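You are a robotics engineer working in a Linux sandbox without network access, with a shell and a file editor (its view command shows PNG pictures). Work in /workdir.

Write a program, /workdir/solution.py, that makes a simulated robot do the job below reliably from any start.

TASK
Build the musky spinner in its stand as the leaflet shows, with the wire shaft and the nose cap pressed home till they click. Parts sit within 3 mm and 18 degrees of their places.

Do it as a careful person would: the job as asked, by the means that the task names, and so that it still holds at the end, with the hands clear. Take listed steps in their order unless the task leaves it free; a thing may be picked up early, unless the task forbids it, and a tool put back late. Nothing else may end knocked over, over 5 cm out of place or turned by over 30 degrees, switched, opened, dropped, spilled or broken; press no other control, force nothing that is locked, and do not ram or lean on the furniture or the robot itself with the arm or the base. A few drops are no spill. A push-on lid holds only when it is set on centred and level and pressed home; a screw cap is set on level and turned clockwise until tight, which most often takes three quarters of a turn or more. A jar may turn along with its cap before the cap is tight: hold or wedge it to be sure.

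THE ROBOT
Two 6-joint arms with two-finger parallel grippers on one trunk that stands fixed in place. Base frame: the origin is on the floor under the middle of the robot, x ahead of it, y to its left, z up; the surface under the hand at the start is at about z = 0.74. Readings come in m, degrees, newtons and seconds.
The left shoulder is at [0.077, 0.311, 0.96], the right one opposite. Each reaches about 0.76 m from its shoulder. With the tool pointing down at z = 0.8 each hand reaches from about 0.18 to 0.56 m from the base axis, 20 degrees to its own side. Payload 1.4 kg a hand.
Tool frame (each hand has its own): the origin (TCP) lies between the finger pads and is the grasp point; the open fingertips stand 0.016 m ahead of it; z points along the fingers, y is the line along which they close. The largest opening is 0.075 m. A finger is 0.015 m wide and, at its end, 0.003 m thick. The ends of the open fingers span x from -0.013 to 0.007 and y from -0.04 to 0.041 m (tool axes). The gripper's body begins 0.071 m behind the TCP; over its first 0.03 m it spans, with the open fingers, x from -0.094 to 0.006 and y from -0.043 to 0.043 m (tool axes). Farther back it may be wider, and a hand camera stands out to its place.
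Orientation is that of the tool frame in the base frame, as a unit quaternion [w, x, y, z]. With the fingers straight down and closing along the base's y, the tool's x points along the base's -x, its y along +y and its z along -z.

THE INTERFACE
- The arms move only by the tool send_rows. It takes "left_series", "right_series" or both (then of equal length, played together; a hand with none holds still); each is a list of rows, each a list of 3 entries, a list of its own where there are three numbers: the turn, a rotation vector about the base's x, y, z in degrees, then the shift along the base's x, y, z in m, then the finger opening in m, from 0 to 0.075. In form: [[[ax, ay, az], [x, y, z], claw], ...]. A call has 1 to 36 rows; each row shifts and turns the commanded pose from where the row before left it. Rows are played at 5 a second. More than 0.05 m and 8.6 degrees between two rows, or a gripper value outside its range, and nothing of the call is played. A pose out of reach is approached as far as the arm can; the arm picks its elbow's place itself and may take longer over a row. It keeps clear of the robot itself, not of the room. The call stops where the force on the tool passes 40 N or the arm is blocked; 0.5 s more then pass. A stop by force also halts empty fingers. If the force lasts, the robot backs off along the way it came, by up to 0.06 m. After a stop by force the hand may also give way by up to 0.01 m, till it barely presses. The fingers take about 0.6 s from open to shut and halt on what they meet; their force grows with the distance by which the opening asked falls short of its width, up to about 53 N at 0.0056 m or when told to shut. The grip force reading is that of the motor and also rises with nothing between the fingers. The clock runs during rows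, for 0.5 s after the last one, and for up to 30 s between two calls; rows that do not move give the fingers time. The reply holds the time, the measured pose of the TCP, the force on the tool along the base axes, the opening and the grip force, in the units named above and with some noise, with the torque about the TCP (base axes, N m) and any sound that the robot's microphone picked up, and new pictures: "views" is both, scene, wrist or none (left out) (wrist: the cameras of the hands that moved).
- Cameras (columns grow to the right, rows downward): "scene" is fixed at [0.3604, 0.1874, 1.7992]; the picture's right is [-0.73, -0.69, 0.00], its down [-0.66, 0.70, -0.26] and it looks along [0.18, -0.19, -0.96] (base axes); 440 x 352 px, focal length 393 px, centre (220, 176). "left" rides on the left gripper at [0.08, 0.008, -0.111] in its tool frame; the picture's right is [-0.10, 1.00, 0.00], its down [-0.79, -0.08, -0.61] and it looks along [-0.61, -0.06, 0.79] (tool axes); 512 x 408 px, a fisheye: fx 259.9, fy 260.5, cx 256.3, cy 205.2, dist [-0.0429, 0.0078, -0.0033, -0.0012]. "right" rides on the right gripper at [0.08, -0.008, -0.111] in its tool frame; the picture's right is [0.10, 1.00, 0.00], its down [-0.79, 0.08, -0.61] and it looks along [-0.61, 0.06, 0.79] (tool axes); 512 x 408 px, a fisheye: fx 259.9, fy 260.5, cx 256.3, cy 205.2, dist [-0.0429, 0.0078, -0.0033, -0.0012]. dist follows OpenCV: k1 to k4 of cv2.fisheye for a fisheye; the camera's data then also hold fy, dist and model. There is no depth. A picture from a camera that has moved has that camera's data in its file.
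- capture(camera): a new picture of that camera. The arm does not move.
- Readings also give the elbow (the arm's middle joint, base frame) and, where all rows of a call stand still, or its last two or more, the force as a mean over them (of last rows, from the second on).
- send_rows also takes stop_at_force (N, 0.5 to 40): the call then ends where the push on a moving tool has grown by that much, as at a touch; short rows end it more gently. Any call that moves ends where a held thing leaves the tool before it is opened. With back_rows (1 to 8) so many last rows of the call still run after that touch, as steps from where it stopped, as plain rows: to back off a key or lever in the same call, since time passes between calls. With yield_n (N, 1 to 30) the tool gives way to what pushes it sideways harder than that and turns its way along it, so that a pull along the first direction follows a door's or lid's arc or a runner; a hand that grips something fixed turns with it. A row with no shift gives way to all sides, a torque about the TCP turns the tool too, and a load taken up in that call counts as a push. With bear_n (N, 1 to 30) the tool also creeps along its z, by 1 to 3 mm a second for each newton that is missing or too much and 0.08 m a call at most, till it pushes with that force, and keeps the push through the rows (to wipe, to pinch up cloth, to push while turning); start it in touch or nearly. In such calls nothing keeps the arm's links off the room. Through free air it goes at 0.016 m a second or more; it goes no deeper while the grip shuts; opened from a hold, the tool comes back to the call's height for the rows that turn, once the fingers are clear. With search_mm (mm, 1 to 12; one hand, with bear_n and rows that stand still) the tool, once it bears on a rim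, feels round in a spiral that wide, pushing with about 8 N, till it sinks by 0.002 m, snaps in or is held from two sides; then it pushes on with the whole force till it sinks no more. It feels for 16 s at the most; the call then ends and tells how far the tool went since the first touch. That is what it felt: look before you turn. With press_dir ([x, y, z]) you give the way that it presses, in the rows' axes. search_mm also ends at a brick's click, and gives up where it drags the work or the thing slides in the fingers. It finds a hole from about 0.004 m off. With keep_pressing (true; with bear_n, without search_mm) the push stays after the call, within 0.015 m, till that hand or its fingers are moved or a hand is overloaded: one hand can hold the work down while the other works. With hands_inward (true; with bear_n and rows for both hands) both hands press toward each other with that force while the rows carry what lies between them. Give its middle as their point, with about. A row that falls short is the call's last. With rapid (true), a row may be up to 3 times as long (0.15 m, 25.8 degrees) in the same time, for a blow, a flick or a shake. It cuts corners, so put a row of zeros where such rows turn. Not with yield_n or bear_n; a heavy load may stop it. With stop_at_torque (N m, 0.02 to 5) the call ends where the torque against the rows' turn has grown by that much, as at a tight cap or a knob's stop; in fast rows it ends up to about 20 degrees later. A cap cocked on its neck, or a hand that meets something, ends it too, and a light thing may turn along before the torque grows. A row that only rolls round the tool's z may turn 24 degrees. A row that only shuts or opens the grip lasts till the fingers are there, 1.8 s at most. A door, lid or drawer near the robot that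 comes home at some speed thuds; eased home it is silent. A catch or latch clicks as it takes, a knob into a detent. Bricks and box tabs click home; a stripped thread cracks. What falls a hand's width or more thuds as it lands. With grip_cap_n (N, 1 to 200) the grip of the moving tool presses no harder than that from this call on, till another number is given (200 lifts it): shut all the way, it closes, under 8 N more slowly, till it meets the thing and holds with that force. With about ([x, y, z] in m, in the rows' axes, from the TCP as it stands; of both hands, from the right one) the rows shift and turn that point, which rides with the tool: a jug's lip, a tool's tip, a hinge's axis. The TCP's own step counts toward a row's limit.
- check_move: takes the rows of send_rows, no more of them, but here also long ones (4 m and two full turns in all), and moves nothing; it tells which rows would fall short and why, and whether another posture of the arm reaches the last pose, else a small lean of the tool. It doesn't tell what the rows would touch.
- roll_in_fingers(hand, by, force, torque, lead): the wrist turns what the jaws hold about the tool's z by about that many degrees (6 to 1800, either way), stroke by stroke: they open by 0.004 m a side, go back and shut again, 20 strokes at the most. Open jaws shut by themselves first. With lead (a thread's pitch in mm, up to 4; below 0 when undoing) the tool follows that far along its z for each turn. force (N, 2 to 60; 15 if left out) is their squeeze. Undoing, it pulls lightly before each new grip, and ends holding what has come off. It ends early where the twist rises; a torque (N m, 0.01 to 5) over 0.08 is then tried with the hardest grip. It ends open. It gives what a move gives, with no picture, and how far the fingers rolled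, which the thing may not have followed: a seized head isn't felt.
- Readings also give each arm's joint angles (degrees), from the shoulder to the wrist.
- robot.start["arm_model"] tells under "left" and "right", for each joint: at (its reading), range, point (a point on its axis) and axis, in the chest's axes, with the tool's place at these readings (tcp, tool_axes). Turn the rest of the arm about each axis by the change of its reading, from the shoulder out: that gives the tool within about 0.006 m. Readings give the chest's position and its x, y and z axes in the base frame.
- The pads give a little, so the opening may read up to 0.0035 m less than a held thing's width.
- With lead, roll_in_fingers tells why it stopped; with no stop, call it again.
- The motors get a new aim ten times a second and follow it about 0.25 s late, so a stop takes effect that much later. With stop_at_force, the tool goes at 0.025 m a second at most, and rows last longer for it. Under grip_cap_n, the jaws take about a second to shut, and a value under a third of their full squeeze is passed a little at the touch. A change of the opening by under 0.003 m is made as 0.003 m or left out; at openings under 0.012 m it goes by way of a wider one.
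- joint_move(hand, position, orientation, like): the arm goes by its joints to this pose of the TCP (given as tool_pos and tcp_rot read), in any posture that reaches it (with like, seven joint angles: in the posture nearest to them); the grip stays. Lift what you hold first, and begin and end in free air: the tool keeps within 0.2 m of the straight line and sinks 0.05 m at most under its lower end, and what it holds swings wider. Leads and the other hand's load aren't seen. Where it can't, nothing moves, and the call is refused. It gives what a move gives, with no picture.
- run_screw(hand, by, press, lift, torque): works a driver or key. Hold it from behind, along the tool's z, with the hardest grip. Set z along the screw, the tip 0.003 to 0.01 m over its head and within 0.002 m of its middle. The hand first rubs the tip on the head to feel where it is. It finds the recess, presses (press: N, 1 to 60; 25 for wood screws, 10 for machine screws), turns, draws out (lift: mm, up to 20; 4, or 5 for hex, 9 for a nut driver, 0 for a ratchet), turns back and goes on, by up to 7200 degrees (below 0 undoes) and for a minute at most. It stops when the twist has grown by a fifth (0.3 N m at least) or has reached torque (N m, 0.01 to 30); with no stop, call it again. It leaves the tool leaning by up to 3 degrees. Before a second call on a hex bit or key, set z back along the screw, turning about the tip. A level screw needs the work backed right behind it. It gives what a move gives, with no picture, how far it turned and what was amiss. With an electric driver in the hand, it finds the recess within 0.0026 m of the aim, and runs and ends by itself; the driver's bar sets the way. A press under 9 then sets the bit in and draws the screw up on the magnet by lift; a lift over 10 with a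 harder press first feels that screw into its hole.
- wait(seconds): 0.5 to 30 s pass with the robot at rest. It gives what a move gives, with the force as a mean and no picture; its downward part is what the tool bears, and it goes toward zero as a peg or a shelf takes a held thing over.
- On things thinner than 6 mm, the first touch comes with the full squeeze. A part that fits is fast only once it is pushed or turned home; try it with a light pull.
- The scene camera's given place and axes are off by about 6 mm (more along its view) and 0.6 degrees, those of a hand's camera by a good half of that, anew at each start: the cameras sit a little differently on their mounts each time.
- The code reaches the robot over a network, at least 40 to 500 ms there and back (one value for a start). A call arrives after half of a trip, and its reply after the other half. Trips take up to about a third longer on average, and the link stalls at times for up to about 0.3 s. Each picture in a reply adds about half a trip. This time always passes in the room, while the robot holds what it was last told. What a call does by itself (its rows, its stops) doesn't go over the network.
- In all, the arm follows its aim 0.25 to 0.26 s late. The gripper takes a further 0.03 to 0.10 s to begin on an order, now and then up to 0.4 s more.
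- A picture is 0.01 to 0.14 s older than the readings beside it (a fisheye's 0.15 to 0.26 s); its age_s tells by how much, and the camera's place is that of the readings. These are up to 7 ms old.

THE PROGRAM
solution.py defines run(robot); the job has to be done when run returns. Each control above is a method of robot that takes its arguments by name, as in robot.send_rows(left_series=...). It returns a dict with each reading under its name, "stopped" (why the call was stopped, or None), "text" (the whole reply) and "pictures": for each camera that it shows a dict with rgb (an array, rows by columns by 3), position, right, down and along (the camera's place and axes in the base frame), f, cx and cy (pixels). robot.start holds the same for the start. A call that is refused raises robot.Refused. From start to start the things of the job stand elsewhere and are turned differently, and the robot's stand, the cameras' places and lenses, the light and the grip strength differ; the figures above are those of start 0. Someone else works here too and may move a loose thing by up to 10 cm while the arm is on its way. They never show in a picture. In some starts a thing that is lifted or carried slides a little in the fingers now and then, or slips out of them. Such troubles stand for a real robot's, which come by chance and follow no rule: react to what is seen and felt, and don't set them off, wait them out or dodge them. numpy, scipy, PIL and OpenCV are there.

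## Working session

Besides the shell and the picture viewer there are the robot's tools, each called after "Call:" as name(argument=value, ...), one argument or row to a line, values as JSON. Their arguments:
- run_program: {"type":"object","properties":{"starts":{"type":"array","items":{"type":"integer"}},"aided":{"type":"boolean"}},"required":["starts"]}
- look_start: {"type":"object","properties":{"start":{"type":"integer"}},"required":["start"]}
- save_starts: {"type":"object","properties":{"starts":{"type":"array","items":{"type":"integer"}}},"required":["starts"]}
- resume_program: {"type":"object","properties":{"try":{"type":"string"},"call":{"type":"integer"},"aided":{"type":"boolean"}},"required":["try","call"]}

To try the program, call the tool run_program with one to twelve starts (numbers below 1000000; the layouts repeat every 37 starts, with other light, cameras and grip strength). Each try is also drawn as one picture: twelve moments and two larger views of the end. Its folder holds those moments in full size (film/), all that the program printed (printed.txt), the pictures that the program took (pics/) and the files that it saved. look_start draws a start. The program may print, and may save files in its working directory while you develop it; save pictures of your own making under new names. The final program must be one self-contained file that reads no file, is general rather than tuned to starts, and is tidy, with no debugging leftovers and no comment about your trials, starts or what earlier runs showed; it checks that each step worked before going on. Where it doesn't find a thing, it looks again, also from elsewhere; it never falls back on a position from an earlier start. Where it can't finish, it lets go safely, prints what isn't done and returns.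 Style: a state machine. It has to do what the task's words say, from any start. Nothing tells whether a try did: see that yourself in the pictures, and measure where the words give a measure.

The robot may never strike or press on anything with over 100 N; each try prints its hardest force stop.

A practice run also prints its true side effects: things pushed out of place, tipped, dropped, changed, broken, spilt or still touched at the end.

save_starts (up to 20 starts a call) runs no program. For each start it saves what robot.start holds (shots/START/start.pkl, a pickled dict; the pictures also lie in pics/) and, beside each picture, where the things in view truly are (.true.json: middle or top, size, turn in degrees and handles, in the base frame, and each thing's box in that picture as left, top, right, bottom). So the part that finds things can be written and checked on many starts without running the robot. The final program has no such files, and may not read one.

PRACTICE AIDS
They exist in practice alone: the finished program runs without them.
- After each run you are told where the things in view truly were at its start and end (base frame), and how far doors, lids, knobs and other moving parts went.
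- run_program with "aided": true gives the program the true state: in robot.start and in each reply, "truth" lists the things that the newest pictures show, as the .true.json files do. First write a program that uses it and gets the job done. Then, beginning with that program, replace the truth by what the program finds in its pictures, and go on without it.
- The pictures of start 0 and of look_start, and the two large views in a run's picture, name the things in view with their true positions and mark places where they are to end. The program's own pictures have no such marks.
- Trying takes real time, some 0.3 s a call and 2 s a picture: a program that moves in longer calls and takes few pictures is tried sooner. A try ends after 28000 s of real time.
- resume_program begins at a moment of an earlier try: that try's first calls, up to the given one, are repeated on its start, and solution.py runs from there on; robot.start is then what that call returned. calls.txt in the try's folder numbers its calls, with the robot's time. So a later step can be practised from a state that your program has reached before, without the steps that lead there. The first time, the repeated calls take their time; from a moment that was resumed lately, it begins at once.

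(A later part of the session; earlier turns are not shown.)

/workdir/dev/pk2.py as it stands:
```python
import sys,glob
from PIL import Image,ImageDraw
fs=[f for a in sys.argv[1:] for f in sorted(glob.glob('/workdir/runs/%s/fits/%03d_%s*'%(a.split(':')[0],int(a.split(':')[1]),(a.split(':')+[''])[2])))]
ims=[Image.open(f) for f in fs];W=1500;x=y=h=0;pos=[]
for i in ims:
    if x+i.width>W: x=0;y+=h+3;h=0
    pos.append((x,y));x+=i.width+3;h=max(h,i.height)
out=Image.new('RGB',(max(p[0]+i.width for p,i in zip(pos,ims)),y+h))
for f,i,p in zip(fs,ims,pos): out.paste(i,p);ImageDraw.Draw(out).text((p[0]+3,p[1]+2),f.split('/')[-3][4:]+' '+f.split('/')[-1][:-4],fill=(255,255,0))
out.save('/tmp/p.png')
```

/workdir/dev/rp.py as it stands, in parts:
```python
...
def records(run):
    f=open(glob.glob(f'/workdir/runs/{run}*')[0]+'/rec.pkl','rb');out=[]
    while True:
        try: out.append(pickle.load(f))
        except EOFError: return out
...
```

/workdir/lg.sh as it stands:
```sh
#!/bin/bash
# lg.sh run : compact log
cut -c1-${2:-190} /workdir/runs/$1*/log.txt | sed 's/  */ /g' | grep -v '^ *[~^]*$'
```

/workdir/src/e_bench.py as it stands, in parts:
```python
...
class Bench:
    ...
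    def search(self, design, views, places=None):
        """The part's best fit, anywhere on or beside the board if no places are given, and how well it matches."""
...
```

Call:
run_program(
  starts=[76,73,65,71,68,53,18,19,23,24,27,33],
)

```text
start 76: the program ran to its end; ended at 1173 s after 529 calls; force stops 0; side effects: none; picture: runs/033_start76/film.png
truly, at the start (base frame, m): wire stand middle [0.441, 0.127, 0.78], turned -51.0 degrees; silicone skirt middle [0.588, 0.397, 0.773], turned -109.0 degrees; bullet weight middle [0.394, 0.255, 0.774], turned -92.0 degrees; glass bead middle [0.377, -0.004, 0.769], turned -92.0 degrees; brass body middle [0.416, 0.325, 0.776], turned -92.0 degrees; glass bead middle [0.375, -0.074, 0.769], turned -92.0 degrees; large twin spoon middle [0.581, -0.124, 0.775], turned -47.0 degrees; glass bead middle [0.447, -0.006, 0.769], turned -92.0 degrees; glass bead middle [0.445, -0.076, 0.769], turned -92.0 degrees; small twin spoon middle [0.642, 0.003, 0.756], turned 160.0 degrees; wire shaft middle [0.574, 0.245, 0.865], turned -92.0 degrees; nose cap middle [0.474, 0.263, 0.776], turned -92.0 degrees; teal t-shirt middle [0.476, 0.564, 0.779], its own corners (two of the hem, then the upper outer ends) [[0.471, 0.483, 0.746], [0.453, 0.559, 0.745], [0.574, 0.58, 0.745], [0.403, 0.503, 0.747]], the middle of its top edge [0.529, 0.655, 0.746], 17% lying open; folded teal t-shirt middle [0.482, -0.302, 0.792], turned -90.0 degrees; shallow basket middle [0.486, 0.555, 0.78], turned 0.0 degrees; folded teal t-shirt middle [0.486, -0.307, 0.771], turned -89.0 degrees
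truly, at the end (base frame, m): wire stand middle [0.393, 0.07, 0.78], turned -45.0 degrees; silicone skirt middle [0.393, 0.069, 0.847], turned 152.0 degrees; bullet weight middle [0.393, 0.07, 0.882], turned -110.0 degrees; glass bead middle [0.393, 0.069, 0.899], turned -62.0 degrees; brass body middle [0.393, 0.069, 0.918], turned -97.0 degrees; glass bead middle [0.393, 0.069, 0.937], turned -87.0 degrees; large twin spoon middle [0.394, 0.069, 0.932], turned -91.0 degrees; glass bead middle [0.393, 0.069, 0.964], turned -81.0 degrees; glass bead middle [0.393, 0.07, 0.976], turned -53.0 degrees; small twin spoon middle [0.393, 0.069, 0.977], turned 90.0 degrees; wire shaft middle [0.393, 0.07, 0.903], turned -114.0 degrees; nose cap middle [0.393, 0.07, 1.015], turned -85.0 degrees; folded teal t-shirt middle [0.482, -0.302, 0.792], turned -90.0 degrees; folded teal t-shirt middle [0.486, -0.307, 0.771], turned -89.0 degrees; folded teal t-shirt middle [0.489, -0.303, 0.75], turned -91.0 degrees; teal t-shirt middle [0.476, 0.564, 0.779], its own corners (two of the hem, then the upper outer ends) [[0.471, 0.483, 0.746], [0.453, 0.559, 0.745], [0.574, 0.58, 0.745], [0.403, 0.503, 0.747]], the middle of its top edge [0.529, 0.655, 0.746], 17% lying open
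The spinner is built.

start 73: the program ran to its end; ended at 1193 s after 573 calls; force stops 0; side effects: none; picture: runs/033_start73/film.png
truly, at the start (base frame, m): wire stand middle [0.54, 0.122, 0.78], turned -8.0 degrees; silicone skirt middle [0.429, 0.288, 0.773], turned 58.0 degrees; bullet weight middle [0.459, 0.219, 0.774], turned -92.0 degrees; glass bead middle [0.44, -0.041, 0.769], turned -92.0 degrees; brass body middle [0.481, 0.288, 0.776], turned -92.0 degrees; glass bead middle [0.438, -0.111, 0.769], turned -92.0 degrees; large twin spoon middle [0.533, -0.2, 0.757], turned -135.0 degrees; glass bead middle [0.51, -0.043, 0.769], turned -92.0 degrees; glass bead middle [0.508, -0.113, 0.769], turned -92.0 degrees; small twin spoon middle [0.553, 0.008, 0.76], turned 44.0 degrees; wire shaft middle [0.638, 0.208, 0.865], turned -92.0 degrees; nose cap middle [0.539, 0.226, 0.776], turned -92.0 degrees; teal t-shirt middle [0.526, 0.514, 0.779], its own corners (two of the hem, then the upper outer ends) [[0.521, 0.434, 0.746], [0.503, 0.509, 0.745], [0.624, 0.531, 0.745], [0.453, 0.453, 0.747]], the middle of its top edge [0.579, 0.606, 0.746], 17% lying open; shallow basket middle [0.536, 0.505, 0.78], turned 0.0 degrees; folded teal t-shirt middle [0.532, -0.352, 0.792], turned -90.0 degrees; folded teal t-shirt middle [0.537, -0.357, 0.771], turned -89.0 degrees
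truly, at the end (base frame, m): wire stand middle [0.428, 0.043, 0.78], turned 0.0 degrees; silicone skirt middle [0.428, 0.042, 0.847], turned 56.0 degrees; bullet weight middle [0.428, 0.043, 0.882], turned -82.0 degrees; glass bead middle [0.428, 0.043, 0.899], turned -54.0 degrees; brass body middle [0.429, 0.043, 0.918], turned -115.0 degrees; glass bead middle [0.429, 0.043, 0.937], turned -40.0 degrees; large twin spoon middle [0.429, 0.043, 0.932], turned -91.0 degrees; glass bead middle [0.428, 0.043, 0.964], turned -66.0 degrees; glass bead middle [0.428, 0.043, 0.976], turned -53.0 degrees; small twin spoon middle [0.428, 0.043, 0.977], turned -90.0 degrees; wire shaft middle [0.428, 0.043, 0.903], turned -87.0 degrees; nose cap middle [0.428, 0.043, 1.015], turned -86.0 degrees; folded teal t-shirt middle [0.532, -0.352, 0.792], turned -90.0 degrees; folded teal t-shirt middle [0.537, -0.357, 0.771], turned -89.0 degrees; folded teal t-shirt middle [0.539, -0.353, 0.75], turned -91.0 degrees; teal t-shirt middle [0.526, 0.514, 0.779], its own corners (two of the hem, then the upper outer ends) [[0.521, 0.434, 0.746], [0.503, 0.509, 0.745], [0.624, 0.531, 0.745], [0.453, 0.453, 0.747]], the middle of its top edge [0.579, 0.606, 0.746], 17% lying open
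The spinner is built.

start 65: the program ran to its end; ended at 1229 s after 597 calls; force stops 0; side effects: none; picture: runs/033_start65/film.png
truly, at the start (base frame, m): wire stand middle [0.475, 0.104, 0.78], turned -48.0 degrees; silicone skirt middle [0.63, 0.346, 0.773], turned -131.0 degrees; bullet weight middle [0.395, 0.257, 0.774], turned -90.0 degrees; glass bead middle [0.385, -0.003, 0.769], turned -90.0 degrees; brass body middle [0.415, 0.327, 0.776], turned -90.0 degrees; glass bead middle [0.385, -0.073, 0.769], turned -90.0 degrees; large twin spoon middle [0.534, -0.149, 0.759], turned -101.0 degrees; glass bead middle [0.455, -0.003, 0.769], turned -90.0 degrees; glass bead middle [0.455, -0.073, 0.769], turned -90.0 degrees; small twin spoon middle [0.473, -0.042, 0.76], turned 81.0 degrees; wire shaft middle [0.575, 0.252, 0.865], turned -90.0 degrees; nose cap middle [0.475, 0.267, 0.776], turned -90.0 degrees; spinner kit board middle [0.485, 0.127, 0.77], turned -90.0 degrees; folded teal t-shirt middle [0.482, -0.302, 0.792], turned -90.0 degrees; folded teal t-shirt middle [0.486, -0.307, 0.771], turned -89.0 degrees; folded teal t-shirt middle [0.489, -0.303, 0.75], turned -91.0 degrees
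truly, at the end (base frame, m): wire stand middle [0.403, 0.07, 0.78], turned -43.0 degrees; silicone skirt middle [0.403, 0.07, 0.847], turned 176.0 degrees; bullet weight middle [0.404, 0.07, 0.882], turned -74.0 degrees; glass bead middle [0.403, 0.07, 0.899], turned -62.0 degrees; brass body middle [0.403, 0.07, 0.918], turned -98.0 degrees; glass bead middle [0.403, 0.07, 0.937], turned -63.0 degrees; large twin spoon middle [0.403, 0.07, 0.932], turned -90.0 degrees; glass bead middle [0.403, 0.07, 0.964], turned -79.0 degrees; glass bead middle [0.403, 0.07, 0.976], turned -62.0 degrees; small twin spoon middle [0.403, 0.07, 0.977], turned -89.0 degrees; wire shaft middle [0.403, 0.07, 0.903], turned -121.0 degrees; nose cap middle [0.403, 0.07, 1.015], turned -91.0 degrees; folded teal t-shirt middle [0.482, -0.302, 0.792], turned -90.0 degrees; folded teal t-shirt middle [0.486, -0.307, 0.771], turned -89.0 degrees; folded teal t-shirt middle [0.489, -0.303, 0.75], turned -91.0 degrees; teal t-shirt middle [0.476, 0.564, 0.779], its own corners (two of the hem, then the upper outer ends) [[0.471, 0.483, 0.746], [0.453, 0.559, 0.745], [0.574, 0.58, 0.745], [0.403, 0.503, 0.747]], the middle of its top edge [0.529, 0.655, 0.746], 17% lying open
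fetch: the left arm cannot reach
fetch: the left arm cannot reach
The spinner is built.

start 71: the program ran to its end; ended at 1408 s after 629 calls; force stops 0; side effects: none; picture: runs/033_start71/film.png
truly, at the start (base frame, m): wire stand middle [0.484, -0.021, 0.78], turned -28.0 degrees; silicone skirt middle [0.586, 0.211, 0.773], turned -132.0 degrees; bullet weight middle [0.457, 0.125, 0.774], turned -91.0 degrees; glass bead middle [0.444, -0.135, 0.769], turned -91.0 degrees; brass body middle [0.478, 0.194, 0.776], turned -91.0 degrees; glass bead middle [0.444, -0.205, 0.769], turned -68.0 degrees; large twin spoon middle [0.431, -0.223, 0.764], turned 96.0 degrees; glass bead middle [0.514, -0.136, 0.769], turned -91.0 degrees; glass bead middle [0.514, -0.206, 0.769], turned -91.0 degrees; small twin spoon middle [0.708, -0.017, 0.756], turned 7.0 degrees; wire shaft middle [0.637, 0.118, 0.865], turned -91.0 degrees; nose cap middle [0.537, 0.134, 0.776], turned -91.0 degrees; teal t-shirt middle [0.526, 0.414, 0.779], its own corners (two of the hem, then the upper outer ends) [[0.521, 0.334, 0.746], [0.503, 0.409, 0.745], [0.624, 0.431, 0.745], [0.453, 0.353, 0.747]], the middle of its top edge [0.579, 0.506, 0.746], 17% lying open; shallow basket middle [0.536, 0.405, 0.78], turned 0.0 degrees; folded teal t-shirt middle [0.532, -0.452, 0.792], turned -90.0 degrees; folded teal t-shirt middle [0.537, -0.457, 0.771], turned -89.0 degrees
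truly, at the end (base frame, m): wire stand middle [0.484, -0.021, 0.78], turned -28.0 degrees; silicone skirt middle [0.483, -0.02, 0.847], turned -156.0 degrees; bullet weight middle [0.484, -0.021, 0.882], turned -142.0 degrees; glass bead middle [0.483, -0.02, 0.899], turned -61.0 degrees; brass body middle [0.484, -0.021, 0.918], turned -111.0 degrees; glass bead middle [0.483, -0.02, 0.937], turned -15.0 degrees; large twin spoon middle [0.484, -0.021, 0.932], turned 88.0 degrees; glass bead middle [0.483, -0.02, 0.964], turned -98.0 degrees; glass bead middle [0.483, -0.02, 0.976], turned -61.0 degrees; small twin spoon middle [0.483, -0.021, 0.977], turned 95.0 degrees; wire shaft middle [0.484, -0.021, 0.903], turned -147.0 degrees; nose cap middle [0.484, -0.021, 1.015], turned -93.0 degrees; folded teal t-shirt middle [0.532, -0.452, 0.792], turned -90.0 degrees; teal t-shirt middle [0.526, 0.414, 0.779], its own corners (two of the hem, then the upper outer ends) [[0.521, 0.334, 0.746], [0.503, 0.409, 0.745], [0.624, 0.431, 0.745], [0.453, 0.353, 0.747]], the middle of its top edge [0.579, 0.506, 0.746], 17% lying open; folded teal t-shirt middle [0.537, -0.457, 0.771], turned -89.0 degrees; shallow basket middle [0.536, 0.405, 0.78], turned 0.0 degrees
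The spinner is built.

start 68: the program ran to its end; ended at 1849 s after 705 calls; force stops 0; side effects: none; picture: runs/033_start68/film.png
truly, at the start (base frame, m): wire stand middle [0.313, 0.112, 0.78], turned -139.0 degrees; silicone skirt middle [0.234, 0.258, 0.773], turned 115.0 degrees; bullet weight middle [0.301, 0.257, 0.774], turned -89.0 degrees; glass bead middle [0.298, -0.003, 0.769], turned -89.0 degrees; brass body middle [0.32, 0.327, 0.776], turned -89.0 degrees; glass bead middle [0.299, -0.073, 0.769], turned -89.0 degrees; large twin spoon middle [0.534, -0.058, 0.775], turned 108.0 degrees; glass bead middle [0.368, -0.002, 0.769], turned -89.0 degrees; glass bead middle [0.369, -0.072, 0.769], turned -89.0 degrees; small twin spoon middle [0.496, 0.3, 0.76], turned -98.0 degrees; wire shaft middle [0.482, 0.256, 0.865], turned -89.0 degrees; nose cap middle [0.381, 0.269, 0.776], turned -89.0 degrees; spinner kit board middle [0.395, 0.129, 0.77], turned -89.0 degrees; folded teal t-shirt middle [0.382, -0.302, 0.792], turned -90.0 degrees; folded teal t-shirt middle [0.387, -0.307, 0.771], turned -89.0 degrees; folded teal t-shirt middle [0.389, -0.303, 0.75], turned -91.0 degrees
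truly, at the end (base frame, m): wire stand middle [0.386, 0.069, 0.78], turned -139.0 degrees; silicone skirt middle [0.386, 0.069, 0.847], turned 73.0 degrees; large twin spoon middle [0.386, 0.069, 0.932], turned -89.0 degrees; glass bead middle [0.386, 0.069, 0.964], turned -78.0 degrees; glass bead middle [0.386, 0.069, 0.976], turned -88.0 degrees; small twin spoon middle [0.471, 0.163, 0.76], turned 142.0 degrees; wire shaft middle [0.386, 0.069, 0.903], turned -121.0 degrees; nose cap middle [0.381, 0.269, 0.776], turned -89.0 degrees; folded teal t-shirt middle [0.382, -0.302, 0.792], turned -90.0 degrees; folded teal t-shirt middle [0.387, -0.307, 0.771], turned -89.0 degrees; folded teal t-shirt middle [0.389, -0.303, 0.75], turned -91.0 degrees; teal t-shirt middle [0.376, 0.564, 0.779], its own corners (two of the hem, then the upper outer ends) [[0.371, 0.483, 0.746], [0.353, 0.559, 0.745], [0.474, 0.581, 0.745], [0.303, 0.503, 0.747]], the middle of its top edge [0.429, 0.656, 0.746], 17% lying open; shallow basket middle [0.386, 0.555, 0.78], turned 0.0 degrees; spinner kit board middle [0.394, 0.129, 0.77], turned -89.0 degrees
fetch: the first red bead does not show in the fingers
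fetch: the small twin spoon is not where it was
fetch: the small twin spoon is not where it was
fetch: the small twin spoon is not where it was
fetch: the small twin spoon is not where it was
fetch: the small twin spoon is not where it was
fetch: the small twin spoon is not where it was
fetch: the small twin spoon is not where it was
fetch: the small twin spoon is not where it was
Not done; still to be built in: small twin spoon, nose cap

start 53: the program ran to its end; ended at 1128 s after 536 calls; force stops 0; side effects: none; picture: runs/033_start53/film.png
truly, at the start (base frame, m): wire stand middle [0.481, -0.046, 0.78], turned 127.0 degrees; silicone skirt middle [0.394, 0.134, 0.773], turned -70.0 degrees; bullet weight middle [0.456, 0.099, 0.774], turned -88.0 degrees; glass bead middle [0.454, -0.161, 0.769], turned -88.0 degrees; brass body middle [0.473, 0.17, 0.776], turned -88.0 degrees; glass bead middle [0.457, -0.231, 0.769], turned -88.0 degrees; large twin spoon middle [0.406, -0.201, 0.775], turned -105.0 degrees; glass bead middle [0.524, -0.159, 0.769], turned -88.0 degrees; glass bead middle [0.527, -0.228, 0.769], turned -88.0 degrees; small twin spoon middle [0.732, -0.008, 0.753], turned -51.0 degrees; wire shaft middle [0.636, 0.1, 0.865], turned -88.0 degrees; nose cap middle [0.535, 0.112, 0.776], turned -88.0 degrees; teal t-shirt middle [0.526, 0.414, 0.779], its own corners (two of the hem, then the upper outer ends) [[0.521, 0.333, 0.746], [0.503, 0.409, 0.745], [0.624, 0.43, 0.745], [0.453, 0.353, 0.747]], the middle of its top edge [0.579, 0.505, 0.746], 17% lying open; shallow basket middle [0.536, 0.405, 0.78], turned 0.0 degrees; folded teal t-shirt middle [0.532, -0.452, 0.792], turned -90.0 degrees; folded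 teal t-shirt middle [0.536, -0.457, 0.771], turned -89.0 degrees
truly, at the end (base frame, m): wire stand middle [0.435, 0.001, 0.78], turned 127.0 degrees; silicone skirt middle [0.435, 0.002, 0.847], turned -70.0 degrees; bullet weight middle [0.435, 0.001, 0.882], turned -106.0 degrees; glass bead middle [0.435, 0.001, 0.899], turned -25.0 degrees; brass body middle [0.435, 0.001, 0.918], turned -149.0 degrees; large twin spoon middle [0.435, 0.001, 0.932], turned -88.0 degrees; glass bead middle [0.434, 0.001, 0.976], turned -37.0 degrees; small twin spoon middle [0.75, -0.012, 0.751], turned -85.0 degrees; wire shaft middle [0.435, 0.001, 0.903], turned -103.0 degrees; nose cap middle [0.535, 0.112, 0.776], turned -88.0 degrees; folded teal t-shirt middle [0.532, -0.452, 0.792], turned -90.0 degrees; shallow basket middle [0.536, 0.405, 0.78], turned 0.0 degrees; folded teal t-shirt middle [0.536, -0.457, 0.771], turned -89.0 degrees; folded teal t-shirt middle [0.539, -0.453, 0.75], turned -91.0 degrees
choose: the large twin spoon is not where it was
fetch: the small twin spoon is not between the fingers
choose: the small twin spoon cannot be taken
choose: the small twin spoon cannot be taken
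choose: the small twin spoon cannot be taken
choose: the small twin spoon cannot be taken
choose: the small twin spoon cannot be taken
choose: the small twin spoon cannot be taken
choose: the small twin spoon cannot be taken
Not done; still to be built in: small twin spoon, nose cap

start 18: the program ran to its end; ended at 1272 s after 558 calls; force stops 0; side effects: none; picture: runs/033_start18/film.png
truly, at the start (base frame, m): wire stand middle [0.309, 0.111, 0.78], turned 12.0 degrees; silicone skirt middle [0.382, 0.403, 0.773], turned -108.0 degrees; bullet weight middle [0.315, 0.271, 0.774], turned -91.0 degrees; glass bead middle [0.3, 0.012, 0.769], turned -91.0 degrees; brass body middle [0.336, 0.341, 0.776], turned -91.0 degrees; glass bead middle [0.299, -0.058, 0.769], turned -91.0 degrees; large twin spoon middle [0.522, -0.075, 0.775], turned 45.0 degrees; glass bead middle [0.37, 0.01, 0.769], turned -91.0 degrees; glass bead middle [0.369, -0.06, 0.769], turned -91.0 degrees; small twin spoon middle [0.43, 0.158, 0.76], turned -91.0 degrees; wire shaft middle [0.495, 0.263, 0.865], turned -91.0 degrees; nose cap middle [0.395, 0.28, 0.776], turned -91.0 degrees; spinner kit board middle [0.403, 0.14, 0.77], turned -91.0 degrees; folded teal t-shirt middle [0.382, -0.302, 0.792], turned -90.0 degrees; folded teal t-shirt middle [0.387, -0.307, 0.771], turned -89.0 degrees; folded teal t-shirt middle [0.389, -0.303, 0.75], turned -91.0 degrees
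truly, at the end (base frame, m): wire stand middle [0.367, 0.09, 0.78], turned 13.0 degrees; silicone skirt middle [0.367, 0.089, 0.847], turned 129.0 degrees; bullet weight middle [0.366, 0.089, 0.882], turned -109.0 degrees; large twin spoon middle [0.367, 0.09, 0.932], turned -92.0 degrees; small twin spoon middle [0.367, 0.09, 0.977], turned 87.0 degrees; wire shaft middle [0.367, 0.09, 0.903], turned 162.0 degrees; nose cap middle [0.367, 0.09, 1.015], turned -169.0 degrees; folded teal t-shirt middle [0.382, -0.302, 0.792], turned -90.0 degrees; folded teal t-shirt middle [0.387, -0.307, 0.771], turned -89.0 degrees; folded teal t-shirt middle [0.389, -0.303, 0.75], turned -91.0 degrees; teal t-shirt middle [0.376, 0.564, 0.779], its own corners (two of the hem, then the upper outer ends) [[0.371, 0.483, 0.746], [0.353, 0.559, 0.745], [0.474, 0.581, 0.745], [0.303, 0.503, 0.747]], the middle of its top edge [0.429, 0.656, 0.746], 17% lying open; shallow basket middle [0.386, 0.555, 0.78], turned 0.0 degrees; spinner kit board middle [0.402, 0.14, 0.77], turned -91.0 degrees; spinner leaflet middle [0.704, 0.175, 0.873], turned -88.0 degrees
The spinner is built.

start 19: the program ran to its end; ended at 1333 s after 503 calls; force stops 0; side effects: none; picture: runs/033_start19/film.png
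truly, at the start (base frame, m): wire stand middle [0.506, 0.075, 0.78], turned -88.0 degrees; silicone skirt middle [0.375, 0.25, 0.773], turned 150.0 degrees; bullet weight middle [0.401, 0.201, 0.774], turned -88.0 degrees; glass bead middle [0.402, -0.059, 0.769], turned -88.0 degrees; brass body middle [0.418, 0.272, 0.776], turned -88.0 degrees; glass bead middle [0.405, -0.129, 0.769], turned -88.0 degrees; large twin spoon middle [0.577, -0.109, 0.775], turned 3.0 degrees; glass bead middle [0.472, -0.056, 0.769], turned -88.0 degrees; glass bead middle [0.475, -0.126, 0.769], turned -88.0 degrees; small twin spoon middle [0.446, 0.022, 0.76], turned 12.0 degrees; wire shaft middle [0.581, 0.204, 0.865], turned -88.0 degrees; nose cap middle [0.48, 0.214, 0.776], turned -88.0 degrees; teal t-shirt middle [0.476, 0.514, 0.779], its own corners (two of the hem, then the upper outer ends) [[0.471, 0.433, 0.746], [0.453, 0.509, 0.745], [0.574, 0.53, 0.745], [0.403, 0.453, 0.747]], the middle of its top edge [0.529, 0.605, 0.746], 17% lying open; shallow basket middle [0.486, 0.505, 0.78], turned 0.0 degrees; folded teal t-shirt middle [0.482, -0.352, 0.792], turned -90.0 degrees; folded teal t-shirt middle [0.486, -0.357, 0.771], turned -89.0 degrees
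truly, at the end (base frame, m): wire stand middle [0.387, 0.023, 0.78], turned -85.0 degrees; silicone skirt middle [0.386, 0.023, 0.847], turned 142.0 degrees; bullet weight middle [0.387, 0.023, 0.882], turned -83.0 degrees; glass bead middle [0.387, 0.023, 0.899], turned -100.0 degrees; brass body middle [0.387, 0.023, 0.918], turned -150.0 degrees; glass bead middle [0.387, 0.023, 0.937], turned -32.0 degrees; large twin spoon middle [0.495, 0.111, 0.763], turned -17.0 degrees; glass bead middle [0.472, -0.056, 0.769], turned -88.0 degrees; glass bead middle [0.475, -0.126, 0.769], turned -88.0 degrees; small twin spoon middle [0.408, 0.135, 0.76], turned -67.0 degrees; wire shaft middle [0.387, 0.023, 0.903], turned -119.0 degrees; nose cap middle [0.481, 0.214, 0.776], turned -88.0 degrees; folded teal t-shirt middle [0.482, -0.352, 0.792], turned -90.0 degrees; folded teal t-shirt middle [0.486, -0.357, 0.771], turned -89.0 degrees; teal t-shirt middle [0.476, 0.514, 0.779], its own corners (two of the hem, then the upper outer ends) [[0.471, 0.433, 0.746], [0.453, 0.509, 0.745], [0.574, 0.53, 0.745], [0.403, 0.453, 0.747]], the middle of its top edge [0.529, 0.605, 0.746], 17% lying open; folded teal t-shirt middle [0.489, -0.353, 0.75], turned -91.0 degrees
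choose: the large twin spoon is not where it was
fetch: something is in the way of the left hand
fetch: something is in the way of the left hand
fetch: something is in the way of the left hand
fetch: something is in the way of the left hand
fetch: something is in the way of the left hand
fetch: something is in the way of the left hand
fetch: something is in the way of the left hand
Not done; still to be built in: large twin spoon, white bead, second red bead, small twin spoon, nose cap

start 23: the program ran to its end; ended at 1247 s after 565 calls; force stops 0; side effects: none; picture: runs/033_start23/film.png
truly, at the start (base frame, m): wire stand middle [0.484, 0.103, 0.78], turned 153.0 degrees; silicone skirt middle [0.307, 0.329, 0.773], turned -34.0 degrees; bullet weight middle [0.341, 0.262, 0.774], turned -90.0 degrees; glass bead middle [0.332, 0.002, 0.769], turned -90.0 degrees; brass body middle [0.361, 0.332, 0.776], turned -90.0 degrees; glass bead middle [0.333, -0.068, 0.769], turned -90.0 degrees; large twin spoon middle [0.544, -0.11, 0.763], turned -49.0 degrees; glass bead middle [0.402, 0.002, 0.769], turned -90.0 degrees; glass bead middle [0.403, -0.068, 0.769], turned -90.0 degrees; small twin spoon middle [0.554, 0.297, 0.76], turned -131.0 degrees; wire shaft middle [0.521, 0.258, 0.865], turned -90.0 degrees; nose cap middle [0.421, 0.273, 0.776], turned -90.0 degrees; spinner kit board middle [0.432, 0.133, 0.77], turned -90.0 degrees; folded teal t-shirt middle [0.432, -0.302, 0.792], turned -90.0 degrees; folded teal t-shirt middle [0.437, -0.307, 0.771], turned -89.0 degrees; folded teal t-shirt middle [0.439, -0.303, 0.75], turned -91.0 degrees
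truly, at the end (base frame, m): wire stand middle [0.381, 0.082, 0.78], turned 152.0 degrees; silicone skirt middle [0.381, 0.082, 0.847], turned -60.0 degrees; bullet weight middle [0.38, 0.082, 0.882], turned -106.0 degrees; glass bead middle [0.381, 0.082, 0.899], turned -79.0 degrees; brass body middle [0.38, 0.082, 0.918], turned 172.0 degrees; glass bead middle [0.381, 0.082, 0.937], turned -62.0 degrees; large twin spoon middle [0.381, 0.082, 0.932], turned 90.0 degrees; glass bead middle [0.381, 0.082, 0.964], turned -79.0 degrees; glass bead middle [0.381, 0.082, 0.976], turned -62.0 degrees; small twin spoon middle [0.381, 0.082, 0.977], turned 91.0 degrees; wire shaft middle [0.381, 0.082, 0.903], turned -122.0 degrees; nose cap middle [0.381, 0.082, 1.015], turned -91.0 degrees; folded teal t-shirt middle [0.432, -0.302, 0.792], turned -90.0 degrees; folded teal t-shirt middle [0.437, -0.307, 0.771], turned -89.0 degrees; folded teal t-shirt middle [0.439, -0.303, 0.75], turned -91.0 degrees; teal t-shirt middle [0.426, 0.564, 0.779], its own corners (two of the hem, then the upper outer ends) [[0.421, 0.483, 0.746], [0.403, 0.559, 0.745], [0.524, 0.581, 0.745], [0.353, 0.503, 0.747]], the middle of its top edge [0.479, 0.656, 0.746], 17% lying open
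The spinner is built.

start 24: the program ran to its end; ended at 1368 s after 586 calls; force stops 0; side effects: none; picture: runs/033_start24/film.png
truly, at the start (base frame, m): wire stand middle [0.431, 0.125, 0.78], turned 81.0 degrees; silicone skirt middle [0.442, 0.38, 0.773], turned -123.0 degrees; bullet weight middle [0.398, 0.259, 0.774], turned -90.0 degrees; glass bead middle [0.389, -0.001, 0.769], turned -90.0 degrees; brass body middle [0.418, 0.329, 0.776], turned -90.0 degrees; glass bead middle [0.389, -0.071, 0.769], turned -90.0 degrees; large twin spoon middle [0.537, -0.092, 0.775], turned 29.0 degrees; glass bead middle [0.459, -0.001, 0.769], turned -90.0 degrees; glass bead middle [0.459, -0.071, 0.769], turned -90.0 degrees; small twin spoon middle [0.596, 0.083, 0.76], turned 134.0 degrees; wire shaft middle [0.578, 0.254, 0.865], turned -90.0 degrees; nose cap middle [0.478, 0.269, 0.776], turned -90.0 degrees; spinner kit board middle [0.489, 0.129, 0.77], turned -90.0 degrees; folded teal t-shirt middle [0.482, -0.302, 0.792], turned -90.0 degrees; folded teal t-shirt middle [0.486, -0.307, 0.771], turned -89.0 degrees; folded teal t-shirt middle [0.489, -0.303, 0.75], turned -91.0 degrees
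truly, at the end (base frame, m): wire stand middle [0.389, 0.083, 0.78], turned 81.0 degrees; silicone skirt middle [0.389, 0.082, 0.847], turned -162.0 degrees; bullet weight middle [0.389, 0.082, 0.882], turned -91.0 degrees; glass bead middle [0.389, 0.083, 0.899], turned -62.0 degrees; brass body middle [0.389, 0.082, 0.918], turned -99.0 degrees; glass bead middle [0.389, 0.083, 0.937], turned -39.0 degrees; large twin spoon middle [0.389, 0.083, 0.932], turned -90.0 degrees; glass bead middle [0.389, 0.082, 0.964], turned -80.0 degrees; glass bead middle [0.389, 0.082, 0.976], turned -53.0 degrees; small twin spoon middle [0.39, 0.083, 0.977], turned -90.0 degrees; wire shaft middle [0.389, 0.083, 0.903], turned -179.0 degrees; nose cap middle [0.389, 0.083, 1.015], turned -79.0 degrees; folded teal t-shirt middle [0.482, -0.302, 0.792], turned -90.0 degrees; folded teal t-shirt middle [0.486, -0.307, 0.771], turned -89.0 degrees; folded teal t-shirt middle [0.489, -0.303, 0.75], turned -91.0 degrees; teal t-shirt middle [0.476, 0.564, 0.779], its own corners (two of the hem, then the upper outer ends) [[0.471, 0.483, 0.746], [0.453, 0.559, 0.745], [0.574, 0.58, 0.745], [0.403, 0.503, 0.747]], the middle of its top edge [0.529, 0.655, 0.746], 17% lying open
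choose: the large twin spoon is not where it was
The spinner is built.

start 27: the program ran to its end; ended at 1437 s after 644 calls; force stops 0; side effects: none; picture: runs/033_start27/film.png
truly, at the start (base frame, m): wire stand middle [0.39, 0.129, 0.78], turned 126.0 degrees; silicone skirt middle [0.622, 0.381, 0.773], turned -157.0 degrees; bullet weight middle [0.4, 0.27, 0.774], turned -92.0 degrees; glass bead middle [0.38, 0.011, 0.769], turned -92.0 degrees; brass body middle [0.422, 0.339, 0.776], turned -92.0 degrees; glass bead middle [0.377, -0.059, 0.769], turned -92.0 degrees; large twin spoon middle [0.618, -0.056, 0.775], turned 98.0 degrees; glass bead middle [0.45, 0.008, 0.769], turned -92.0 degrees; glass bead middle [0.447, -0.062, 0.769], turned -92.0 degrees; small twin spoon middle [0.519, 0.043, 0.76], turned -176.0 degrees; wire shaft middle [0.579, 0.258, 0.865], turned -92.0 degrees; nose cap middle [0.48, 0.277, 0.776], turned -92.0 degrees; folded teal t-shirt middle [0.482, -0.302, 0.792], turned -90.0 degrees; teal t-shirt middle [0.476, 0.564, 0.779], its own corners (two of the hem, then the upper outer ends) [[0.471, 0.483, 0.746], [0.453, 0.559, 0.745], [0.574, 0.58, 0.745], [0.403, 0.503, 0.747]], the middle of its top edge [0.529, 0.655, 0.746], 17% lying open; folded teal t-shirt middle [0.486, -0.307, 0.771], turned -89.0 degrees; shallow basket middle [0.486, 0.555, 0.78], turned 0.0 degrees
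truly, at the end (base frame, m): wire stand middle [0.377, 0.095, 0.78], turned 126.0 degrees; silicone skirt middle [0.377, 0.095, 0.847], turned 170.0 degrees; bullet weight middle [0.378, 0.095, 0.882], turned -83.0 degrees; glass bead middle [0.378, 0.095, 0.899], turned -83.0 degrees; brass body middle [0.378, 0.095, 0.918], turned -174.0 degrees; glass bead middle [0.377, 0.095, 0.937], turned -73.0 degrees; large twin spoon middle [0.377, 0.095, 0.932], turned 89.0 degrees; glass bead middle [0.377, 0.095, 0.964], turned -80.0 degrees; glass bead middle [0.377, 0.095, 0.976], turned -56.0 degrees; small twin spoon middle [0.377, 0.095, 0.977], turned 89.0 degrees; wire shaft middle [0.377, 0.095, 0.903], turned -124.0 degrees; nose cap middle [0.377, 0.095, 1.015], turned -84.0 degrees; folded teal t-shirt middle [0.482, -0.302, 0.792], turned -90.0 degrees; folded teal t-shirt middle [0.486, -0.307, 0.771], turned -89.0 degrees; folded teal t-shirt middle [0.489, -0.303, 0.75], turned -91.0 degrees; teal t-shirt middle [0.476, 0.564, 0.779], its own corners (two of the hem, then the upper outer ends) [[0.471, 0.483, 0.746], [0.453, 0.559, 0.745], [0.574, 0.58, 0.745], [0.403, 0.503, 0.747]], the middle of its top edge [0.529, 0.655, 0.746], 17% lying open
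fetch: the skirt is not where it was
The spinner is built.

start 33: the program ran to its end; ended at 1328 s after 531 calls; force stops 0; side effects: none; picture: runs/033_start33/film.png
truly, at the start (base frame, m): wire stand middle [0.339, 0.113, 0.78], turned -45.0 degrees; silicone skirt middle [0.553, 0.379, 0.773], turned -152.0 degrees; bullet weight middle [0.353, 0.247, 0.774], turned -90.0 degrees; glass bead middle [0.344, -0.013, 0.769], turned -90.0 degrees; brass body middle [0.373, 0.317, 0.776], turned -90.0 degrees; glass bead middle [0.345, -0.083, 0.769], turned -90.0 degrees; large twin spoon middle [0.536, -0.128, 0.775], turned 165.0 degrees; glass bead middle [0.414, -0.013, 0.769], turned -90.0 degrees; glass bead middle [0.415, -0.083, 0.769], turned -90.0 degrees; small twin spoon middle [0.598, 0.023, 0.76], turned 149.0 degrees; wire shaft middle [0.533, 0.243, 0.865], turned -90.0 degrees; nose cap middle [0.433, 0.257, 0.776], turned -90.0 degrees; teal t-shirt middle [0.426, 0.564, 0.779], its own corners (two of the hem, then the upper outer ends) [[0.421, 0.483, 0.746], [0.403, 0.559, 0.745], [0.524, 0.58, 0.745], [0.353, 0.503, 0.747]], the middle of its top edge [0.479, 0.655, 0.746], 17% lying open; folded teal t-shirt middle [0.432, -0.302, 0.792], turned -90.0 degrees; shallow basket middle [0.436, 0.555, 0.78], turned 0.0 degrees; folded teal t-shirt middle [0.436, -0.307, 0.771], turned -89.0 degrees
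truly, at the end (base frame, m): wire stand middle [0.386, 0.063, 0.78], turned -45.0 degrees; silicone skirt middle [0.386, 0.062, 0.847], turned 156.0 degrees; bullet weight middle [0.386, 0.063, 0.882], turned -89.0 degrees; glass bead middle [0.385, 0.062, 0.899], turned -90.0 degrees; brass body middle [0.386, 0.062, 0.918], turned -179.0 degrees; glass bead middle [0.386, 0.063, 0.937], turned -67.0 degrees; large twin spoon middle [0.385, 0.063, 0.932], turned 89.0 degrees; glass bead middle [0.385, 0.062, 0.964], turned -89.0 degrees; glass bead middle [0.386, 0.063, 0.976], turned -40.0 degrees; small twin spoon middle [0.386, 0.062, 0.977], turned 90.0 degrees; wire shaft middle [0.386, 0.063, 0.903], turned -120.0 degrees; nose cap middle [0.386, 0.063, 1.015], turned -92.0 degrees; folded teal t-shirt middle [0.432, -0.302, 0.792], turned -90.0 degrees; folded teal t-shirt middle [0.436, -0.307, 0.771], turned -89.0 degrees; folded teal t-shirt middle [0.439, -0.303, 0.75], turned -91.0 degrees; shallow basket middle [0.436, 0.555, 0.78], turned 0.0 degrees
The spinner is built.
```

```bash
cd /workdir; ./lg.sh 033_start68 170 | grep -n "" | sed -n '/choose second red/,$p' | head -60; ./lg.sh 033_start68 170 | grep -B8 -A12 "first red bead does not show" | head -40
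```

```text
308:[526] t=1218 cpu=182 choose second red bead 
309: [527] TEXT every row is in reach
310: [529] TEXT every row is in reach
311: [530] search small twin spoon 0.47 2 [112.04 167.64 11.98] tilt 96
312: [530] measure small twin spoon 0.48(87)/0.46(115) [100.33 169.39 10.75] tilt 96 [-0.45 -0.16 -0.71 -0.58 -1.65 1.34]
313:[530] t=1230 cpu=187 fetch small twin spoon left SHIFT lean 89 cost 1.5 q [-6. 38. 94. 30. 86. 21.]
314: [531] TEXT every row is in reach
315: [532] register 104 [ 0.29 -0.32 0.37] part 0.67(109) [0.04 0.44 0.13]
316: [532] register 107 [ 0.35 -0.48 0.32] part 0.67(109) [0.05 0.41 0.14]
317: [541] held 0.57(108) [-0.7 -0.03 -0.47 0.5 -0.43 0.14] opening 1.9
318:[541] t=1257 cpu=188 set_down small twin spoon 
319: [542] TEXT every row is in reach
320:[547] t=1273 cpu=188 arrange small twin spoon 
321:[547] t=1273 cpu=188 choose small twin spoon 
322: [548] TEXT every row is in reach
323: [550] TEXT every row is in reach
324: [551] search small twin spoon 0.56 2 [73.77 27.24 9.73] tilt 101
325: [551] measure small twin spoon 0.64(116)/0.48(112) [81.2 36.26 7.44] tilt 101 [ 0.78 -0.2 -0.31 3.27 -3.47 0.45]
326:[551] t=1287 cpu=190 fetch small twin spoon left lean 82 cost 2.5 q [ 3. 66. 52. 73. 71. 53.]
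327: [552] TEXT every row is in reach
328: [554] register 119 [ 0.26 0.35 -0.9 ] part 0.42(117) [ 0.24 -0.21 -0. ]
329: [554] register 118 [ 0.26 0.59 -0.89] part 0.44(117) [ 0.24 -0.17 0.01]
330: [557] register 99 [-0.02 0.09 -0.21] part 0.35(131) [-0.07 -0.39 -0.02]
331: [557] register 98 [-0.08 0.42 -0.26] part 0.36(132) [-0.14 -0.29 0.02]
332: [558] TROUBLE the small twin spoon is not where it was
333:[558] t=1307 cpu=191 recover small twin spoon 
334:[558] t=1307 cpu=191 find small twin spoon 
335: [559] TEXT every row is in reach
336: [561] TEXT every row is in reach
337: [562] search small twin spoon 0.57 2 [225.03 -82.82 13.27] tilt 108
338: [563] TEXT every row is in reach
339: [565] TEXT every row is in reach
340: [567] search small twin spoon 0.62 4 [73.21 26.82 10.42] tilt 101
341:[567] t=1340 cpu=207 arrange small twin spoon 
342:[567] t=1340 cpu=207 choose small twin spoon 
343: [568] TEXT every row is in reach
344: [570] TEXT every row is in reach
345: [571] search small twin spoon 0.58 2 [72.55 28.08 13.24] tilt 107
346: [571] measure small twin spoon 0.48(119)/0.68(115) [79.91 36.8 9.85] tilt 107 [-1. -0.01 0.55 -1.51 2.5 0.2 ]
347:[571] t=1358 cpu=209 fetch small twin spoon left lean 82 cost 3.3 q [ 3. 65. 53. 72. 71. 53.]
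348: [572] TEXT every row is in reach
349: [574] register 114 [ 0.57 -0.05 -0.55] part 0.35(115) [-0.17 0.07 0. ]
350: [574] register 110 [ 0.12 0.62 -0.78] part 0.38(116) [ 0.7 -0.28 0.13]
351: [574] TROUBLE the small twin spoon is not where it was
352:[574] t=1369 cpu=210 recover small twin spoon 
353:[574] t=1369 cpu=210 reorient small twin spoon 
354: [575] TEXT every row is in reach
355: [577] TEXT every row is in reach
356: [579] TEXT every row is in reach
357: [581] TEXT every row is in reach
358:[582] t=1386 cpu=214 find small twin spoon 
359: [583] TEXT every row is in reach
360: [585] TEXT every row is in reach
361: [586] search small twin spoon 0.53 2 [ 233.79 -133.53 16.12] tilt 140
362: [587] TEXT every row is in reach
363: [589] TEXT every row is in reach
364: [590] search small twin spoon 0.53 4 [72.73 27.51 11.71] tilt 105
365:[590] t=1415 cpu=229 arrange small twin spoon 
366:[590] t=1415 cpu=229 choose small twin spoon 
367: [591] TEXT every row is in reach
[207] t=542 cpu=113 check bullet weight 
 [209] check 0.90(30)/1.00(40) [-0.47 0.1 0.68 0.03 0.12 0. ] yaw -10
[209] t=542 cpu=113 choose bullet weight 
[209] t=542 cpu=114 fetch first red bead left lean 50 cost 0.4 q [ 38. 18. 143. -21. 52. -37.]
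 [210] TEXT every row is in reach
 [212] register 94 [0.41 0.4 0.19] part 0.56(25) [ 0.22 -0.06 0.01]
 [212] register 95 [0.55 0.45 0.28] part 0.54(25) [ 0.28 -0.06 0.01]
 [219] held 0.35(20) [0. 0. 0. 0. 0. 0.] opening 12.5
 [219] TROUBLE the first red bead does not show in the fingers
[219] t=568 cpu=116 recover first red bead 
[220] t=569 cpu=116 set_down first red bead 
 [221] TEXT every row is in reach
[227] t=593 cpu=117 arrange first red bead 
[227] t=593 cpu=117 choose first red bead 
 [228] TEXT every row is in reach
 [230] TEXT every row is in reach
 [231] search first red bead 0.72 2 [56.7 25.9 6.49] tilt 89
 [231] measure first red bead 0.50(24)/0.92(26) [55.48 20.02 6.43] tilt 89 [-0.14 -1.2 -0.4 0.6 -0.13 0.34]
[231] t=604 cpu=120 fetch first red bead left lean 66 cost 2.0 q [ 2. 44. 96. 41. 65. 83.]
 [232] TEXT every row is in reach
 [234] register 94 [-0.2 0.39 -0.67] part 0.92(25) [ 0.22 -0.33 -0.03]
```

```bash
cd /workdir && ./lg.sh 033_start19 170 | sed -n '/choose green/,$p' | head -70
```

```text
[343] t=874 cpu=124 choose green bead 
 [344] TEXT every row is in reach
 [346] TEXT every row is in reach
 [347] search large twin spoon 0.36 2 [ 71.86 -154.15 21.58] tilt 110
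 [347] measure large twin spoon 0.40(111)/0.32(118) [ 71.39 -138.19 15.91] tilt 110 [-0.22 -0.6 -0.32 -1.54 -1.66 1.2 ]
 [347] TROUBLE the large twin spoon is not where it was
[347] t=888 cpu=128 recover large twin spoon 
[347] t=888 cpu=128 find large twin spoon 
 [348] TEXT every row is in reach
 [350] TEXT every row is in reach
 [352] search large twin spoon 0.82 2 [ 73.98 -143.76 14.29] tilt 107
[352] t=907 cpu=132 arrange large twin spoon 
[352] t=907 cpu=132 choose large twin spoon 
 [353] TEXT every row is in reach
 [356] TEXT every row is in reach
 [358] measure large twin spoon 0.86(120)/0.74(117) [ 72.97 -127.54 10.18] tilt 110 [-0.34 0.31 -0.75 0.04 1.5 -2.07]
[358] t=928 cpu=141 fetch large twin spoon left SHIFT lean 61 cost 3.9 q [27. 60. 70. 1. 67. -1.]
 [359] TEXT every row is in reach
 [360] register 154 [-0.41 -0.52 -0.03] part 0.84(141) [ 0.18 -0.37 -0.47]
 [360] register 154 [-0.41 -0.52 -0.03] part 0.84(141) [ 0.18 -0.37 -0.47]
 [369] held 0.56(143) [ 0.1 -0.16 0.07 2.03 -1.97 0.25] opening 2.2
[369] t=958 cpu=142 set_down large twin spoon 
 [370] TEXT every row is in reach
[375] t=974 cpu=142 arrange large twin spoon 
[375] t=974 cpu=142 choose large twin spoon 
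 [376] TEXT every row is in reach
 [378] TEXT every row is in reach
 [379] measure large twin spoon 0.86(147)/0.72(144) [ 3.86 45.48 10.28] tilt 112 [-1.44 -0.06 -0.64 -1.41 0.67 1.45]
[379] t=987 cpu=143 fetch large twin spoon left lean 82 cost 2.8 q [ 3. 64. 59. 64. 61. 76.]
 [380] TEXT every row is in reach
 [382] register 57 [ 0.8 0.34 -0.74] part 0.70(147) [-0.18 -0.41 0.13]
 [382] register 60 [ 0.54 0.68 -0.76] part 0.80(148) [-0.26 -0.57 0.13]
 [387] TROUBLE something is in the way of the left hand
[387] t=1009 cpu=144 recover large twin spoon 
[387] t=1009 cpu=144 reorient large twin spoon 
 [388] TEXT every row is in reach
 [390] TEXT every row is in reach
 [392] TEXT every row is in reach
 [394] TEXT every row is in reach
[395] t=1029 cpu=149 find large twin spoon 
[395] t=1029 cpu=149 arrange large twin spoon 
[395] t=1029 cpu=149 choose large twin spoon 
 [396] TEXT every row is in reach
 [398] TEXT every row is in reach
 [399] measure large twin spoon 0.87(146)/0.72(143) [ 3.85 45.55 10.23] tilt 112 [-0.08 -0.08 -0.7 -1.39 0.63 0.04]
[399] t=1044 cpu=149 fetch large twin spoon left lean 82 cost 3.8 q [ 3. 64. 59. 64. 61. 76.]
 [400] TEXT every row is in reach
 [402] register 60 [ 0.54 0.11 -0.79] part 0.85(148) [-0.18 -0.68 0.16]
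 [402] register 58 [ 0.41 0.36 -0.81] part 0.84(149) [-0.23 -0.59 0.12]
 [404] register 55 [0.13 0.4 0.02] part 0.85(170) [-0.42 -0.68 0.12]
 [404] register 52 [0.15 0.6 0.02] part 0.84(170) [-0.41 -0.59 0.13]
 [408] TROUBLE something is in the way of the left hand
[408] t=1069 cpu=150 recover large twin spoon 
[408] t=1069 cpu=150 find large twin spoon 
[408] t=1069 cpu=150 arrange large twin spoon 
[408] t=1069 cpu=150 choose large twin spoon 
 [409] TEXT every row is in reach
 [411] TEXT every row is in reach
 [412] measure large twin spoon 0.85(147)/0.75(143) [ 3.71 45.31 10.07] tilt 111 [-0.2 -0.38 -0.86 -1.3 0.6 0.14]
[412] t=1084 cpu=151 fetch large twin spoon left lean 82 cost 4.8 q [ 3. 64. 59. 64. 61. 76.]
 [413] TEXT every row is in reach
 [415] register 57 [ 0.57 0.12 -0.73] part 0.79(147) [-0.19 -0.47 0.14]
 [415] register 59 [ 0.39 0.33 -0.74] part 0.80(147) [-0.19 -0.36 0.11]
 [419] register 57 [-0.12 -0.04 -0.19] part 0.79(170) [-0.31 -0.42 0.15]
 [419] register 57 [-0.12 -0.04 -0.19] part 0.79(170) [-0.31 -0.42 0.15]
 [424] TROUBLE something is in the way of the left hand
[424] t=1114 cpu=153 recover large twin spoon 
[424] t=1114 cpu=153 reorient large twin spoon 
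 [425] TEXT every row is in reach
 [427] TEXT every row is in reach
```

```bash
cd /workdir/dev && cat > calls.py <<'EOF'
"""calls.py run first last: readings and rows"""
from rp import *
run=sys.argv[1];a,b=int(sys.argv[2]),int(sys.argv[3])
for name,kw,r in records(run):
    if a<=r['n']<=b and name!='check_move':
        for h in ('left','right'):
            if h+'_series' in kw:
                rows=kw[h+'_series'];d=np.sum([x[1] for x in rows],0)*1e3
                print(r['n'],h[0],len(rows),'cmd',d.round(1),'claw %.1f'%(rows[-1][2]*1e3),'pos',(np.array(r[h+'_tool_pos'])*1e3).round(1),'q',np.delete(r[h+'_joint angles'],2),'F',r[h+'_wrist_force'],'op %.1f'%(r[h+'_opening']*1e3),r['stopped'] or '', 'heard' in r['text'] and re.search('heard:.*',r['text'])[0] or '')
EOF
python calls.py 033_start19 381 387; python calls.py 033_start19 401 408; python pk2.py 033_start19:404 033_start19:402; ./../lg.sh 033_start19 170 | grep "fetch large"
```

```text
381 l 36 cmd [ 9.4 36.2 10.6] claw 25.0 pos [493.3 148.4 839.5] q [ 4.6 58.8 59.4 68.5 59.5 58.2] F [1.2, 0.5, 0.0] op 24.6  
382 l 11 cmd [ 14.7   5.9 -44.6] claw 25.0 pos [509.2 154.  797.3] q [ 3.4 62.7 61.6 62.5 60.5 76.1] F [1.3, -0.2, 1.1] op 24.6  
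383 l 6 cmd [ -0.3  -8.  -12.9] claw 25.0 pos [507.5 149.9 781.5] q [ 3.5 65.6 60.6 61.7 58.8 76.1] F [-2.3, -0.4, 0.6] op 24.6  
384 l 2 cmd [-0.4 -2.7  0.9] claw 25.0 pos [510.5 148.5 782.4] q [ 3.5 66.  59.7 61.9 58.5 76.1] F [4.2, -0.5, -0.9] op 24.6  
385 l 2 cmd [-1.8 -1.4  2.3] claw 25.0 pos [506.7 147.5 779.4] q [ 3.7 65.9 60.7 61.5 58.5 76.2] F [6.4, 0.1, -2.0] op 24.6  
386 l 3 cmd [ 0.1  2.8 -4. ] claw 25.0 pos [507.1 148.  778.2] q [ 3.6 66.  60.8 61.2 58.5 76.2] F [1.5, -0.6, 0.2] op 24.6  
387 l 8 cmd [ 5.9 15.9 27.1] claw 25.0 pos [510.9 162.  804.2] q [ 2.  64.3 58.1 66.4 58.7 74.5] F [1.9, 0.4, -0.8] op 24.6  
401 l 36 cmd [12.6 36.5  8.8] claw 25.0 pos [495.8 149.1 839.3] q [ 4.3 59.7 57.9 69.8 59.5 61.1] F [-3.3, 0.3, 0.5] op 25.0  
402 l 10 cmd [ 12.6   4.9 -44.6] claw 25.0 pos [510.8 154.  796.9] q [ 3.4 63.9 59.5 63.9 60.6 75.7] F [-0.3, -0.3, 0.4] op 25.0  
403 l 6 cmd [ -3.2  -6.9 -13.4] claw 25.0 pos [507.9 148.3 783.2] q [ 3.6 65.2 61.3 61.1 58.5 76.2] F [1.8, 0.0, 1.1] op 25.0  
404 l 9 cmd [-2.2 -6.9 -7.8] claw 25.0 pos [504.4 143.6 775.1] q [ 4.2 65.7 62.3 59.8 58.4 77.1] F [-2.4, 0.7, 1.6] op 25.0  
405 l 3 cmd [-1.  -5.3 -6. ] claw 25.0 pos [505.3 142.9 774.8] q [ 4.2 65.7 62.4 59.5 58.4 77.4] F [-0.3, 1.9, 4.5] op 24.6  
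406 l 3 cmd [-0.2 -1.7 -3.1] claw 25.0 pos [505.8 142.4 774.4] q [ 4.3 65.7 62.4 59.3 58.3 77.8] F [-4.1, 3.6, 7.7] op 24.6  
407 l 3 cmd [ 3.1  7.5 12. ] claw 25.0 pos [505.8 143.3 775.2] q [ 4.2 65.5 62.7 59.2 58.4 77.8] F [1.8, 0.2, 0.6] op 25.0  
408 l 8 cmd [ 5.3 16.3 29. ] claw 25.0 pos [509.1 156.9 799.8] q [ 2.6 63.8 60.1 64.5 58.6 76.1] F [-2.4, -1.0, -0.1] op 25.0  
[358] t=928 cpu=141 fetch large twin spoon left SHIFT lean 61 cost 3.9 q [27. 60. 70. 1. 67. -1.]
[379] t=987 cpu=143 fetch large twin spoon left lean 82 cost 2.8 q [ 3. 64. 59. 64. 61. 76.]
[399] t=1044 cpu=149 fetch large twin spoon left lean 82 cost 3.8 q [ 3. 64. 59. 64. 61. 76.]
[412] t=1084 cpu=151 fetch large twin spoon left lean 82 cost 4.8 q [ 3. 64. 59. 64. 61. 76.]
[436] t=1148 cpu=159 fetch large twin spoon left lean 82 cost 5.8 q [ 3. 64. 59. 64. 61. 76.]
[451] t=1191 cpu=161 fetch large twin spoon left lean 82 cost 6.8 q [ 3. 64. 59. 64. 61. 76.]
[474] t=1254 cpu=170 fetch large twin spoon left lean 82 cost 7.8 q [ 3. 64. 59. 64. 61. 76.]
[488] t=1297 cpu=172 fetch large twin spoon left lean 82 cost 8.8 q [ 3. 64. 59. 64. 61. 76.]
```

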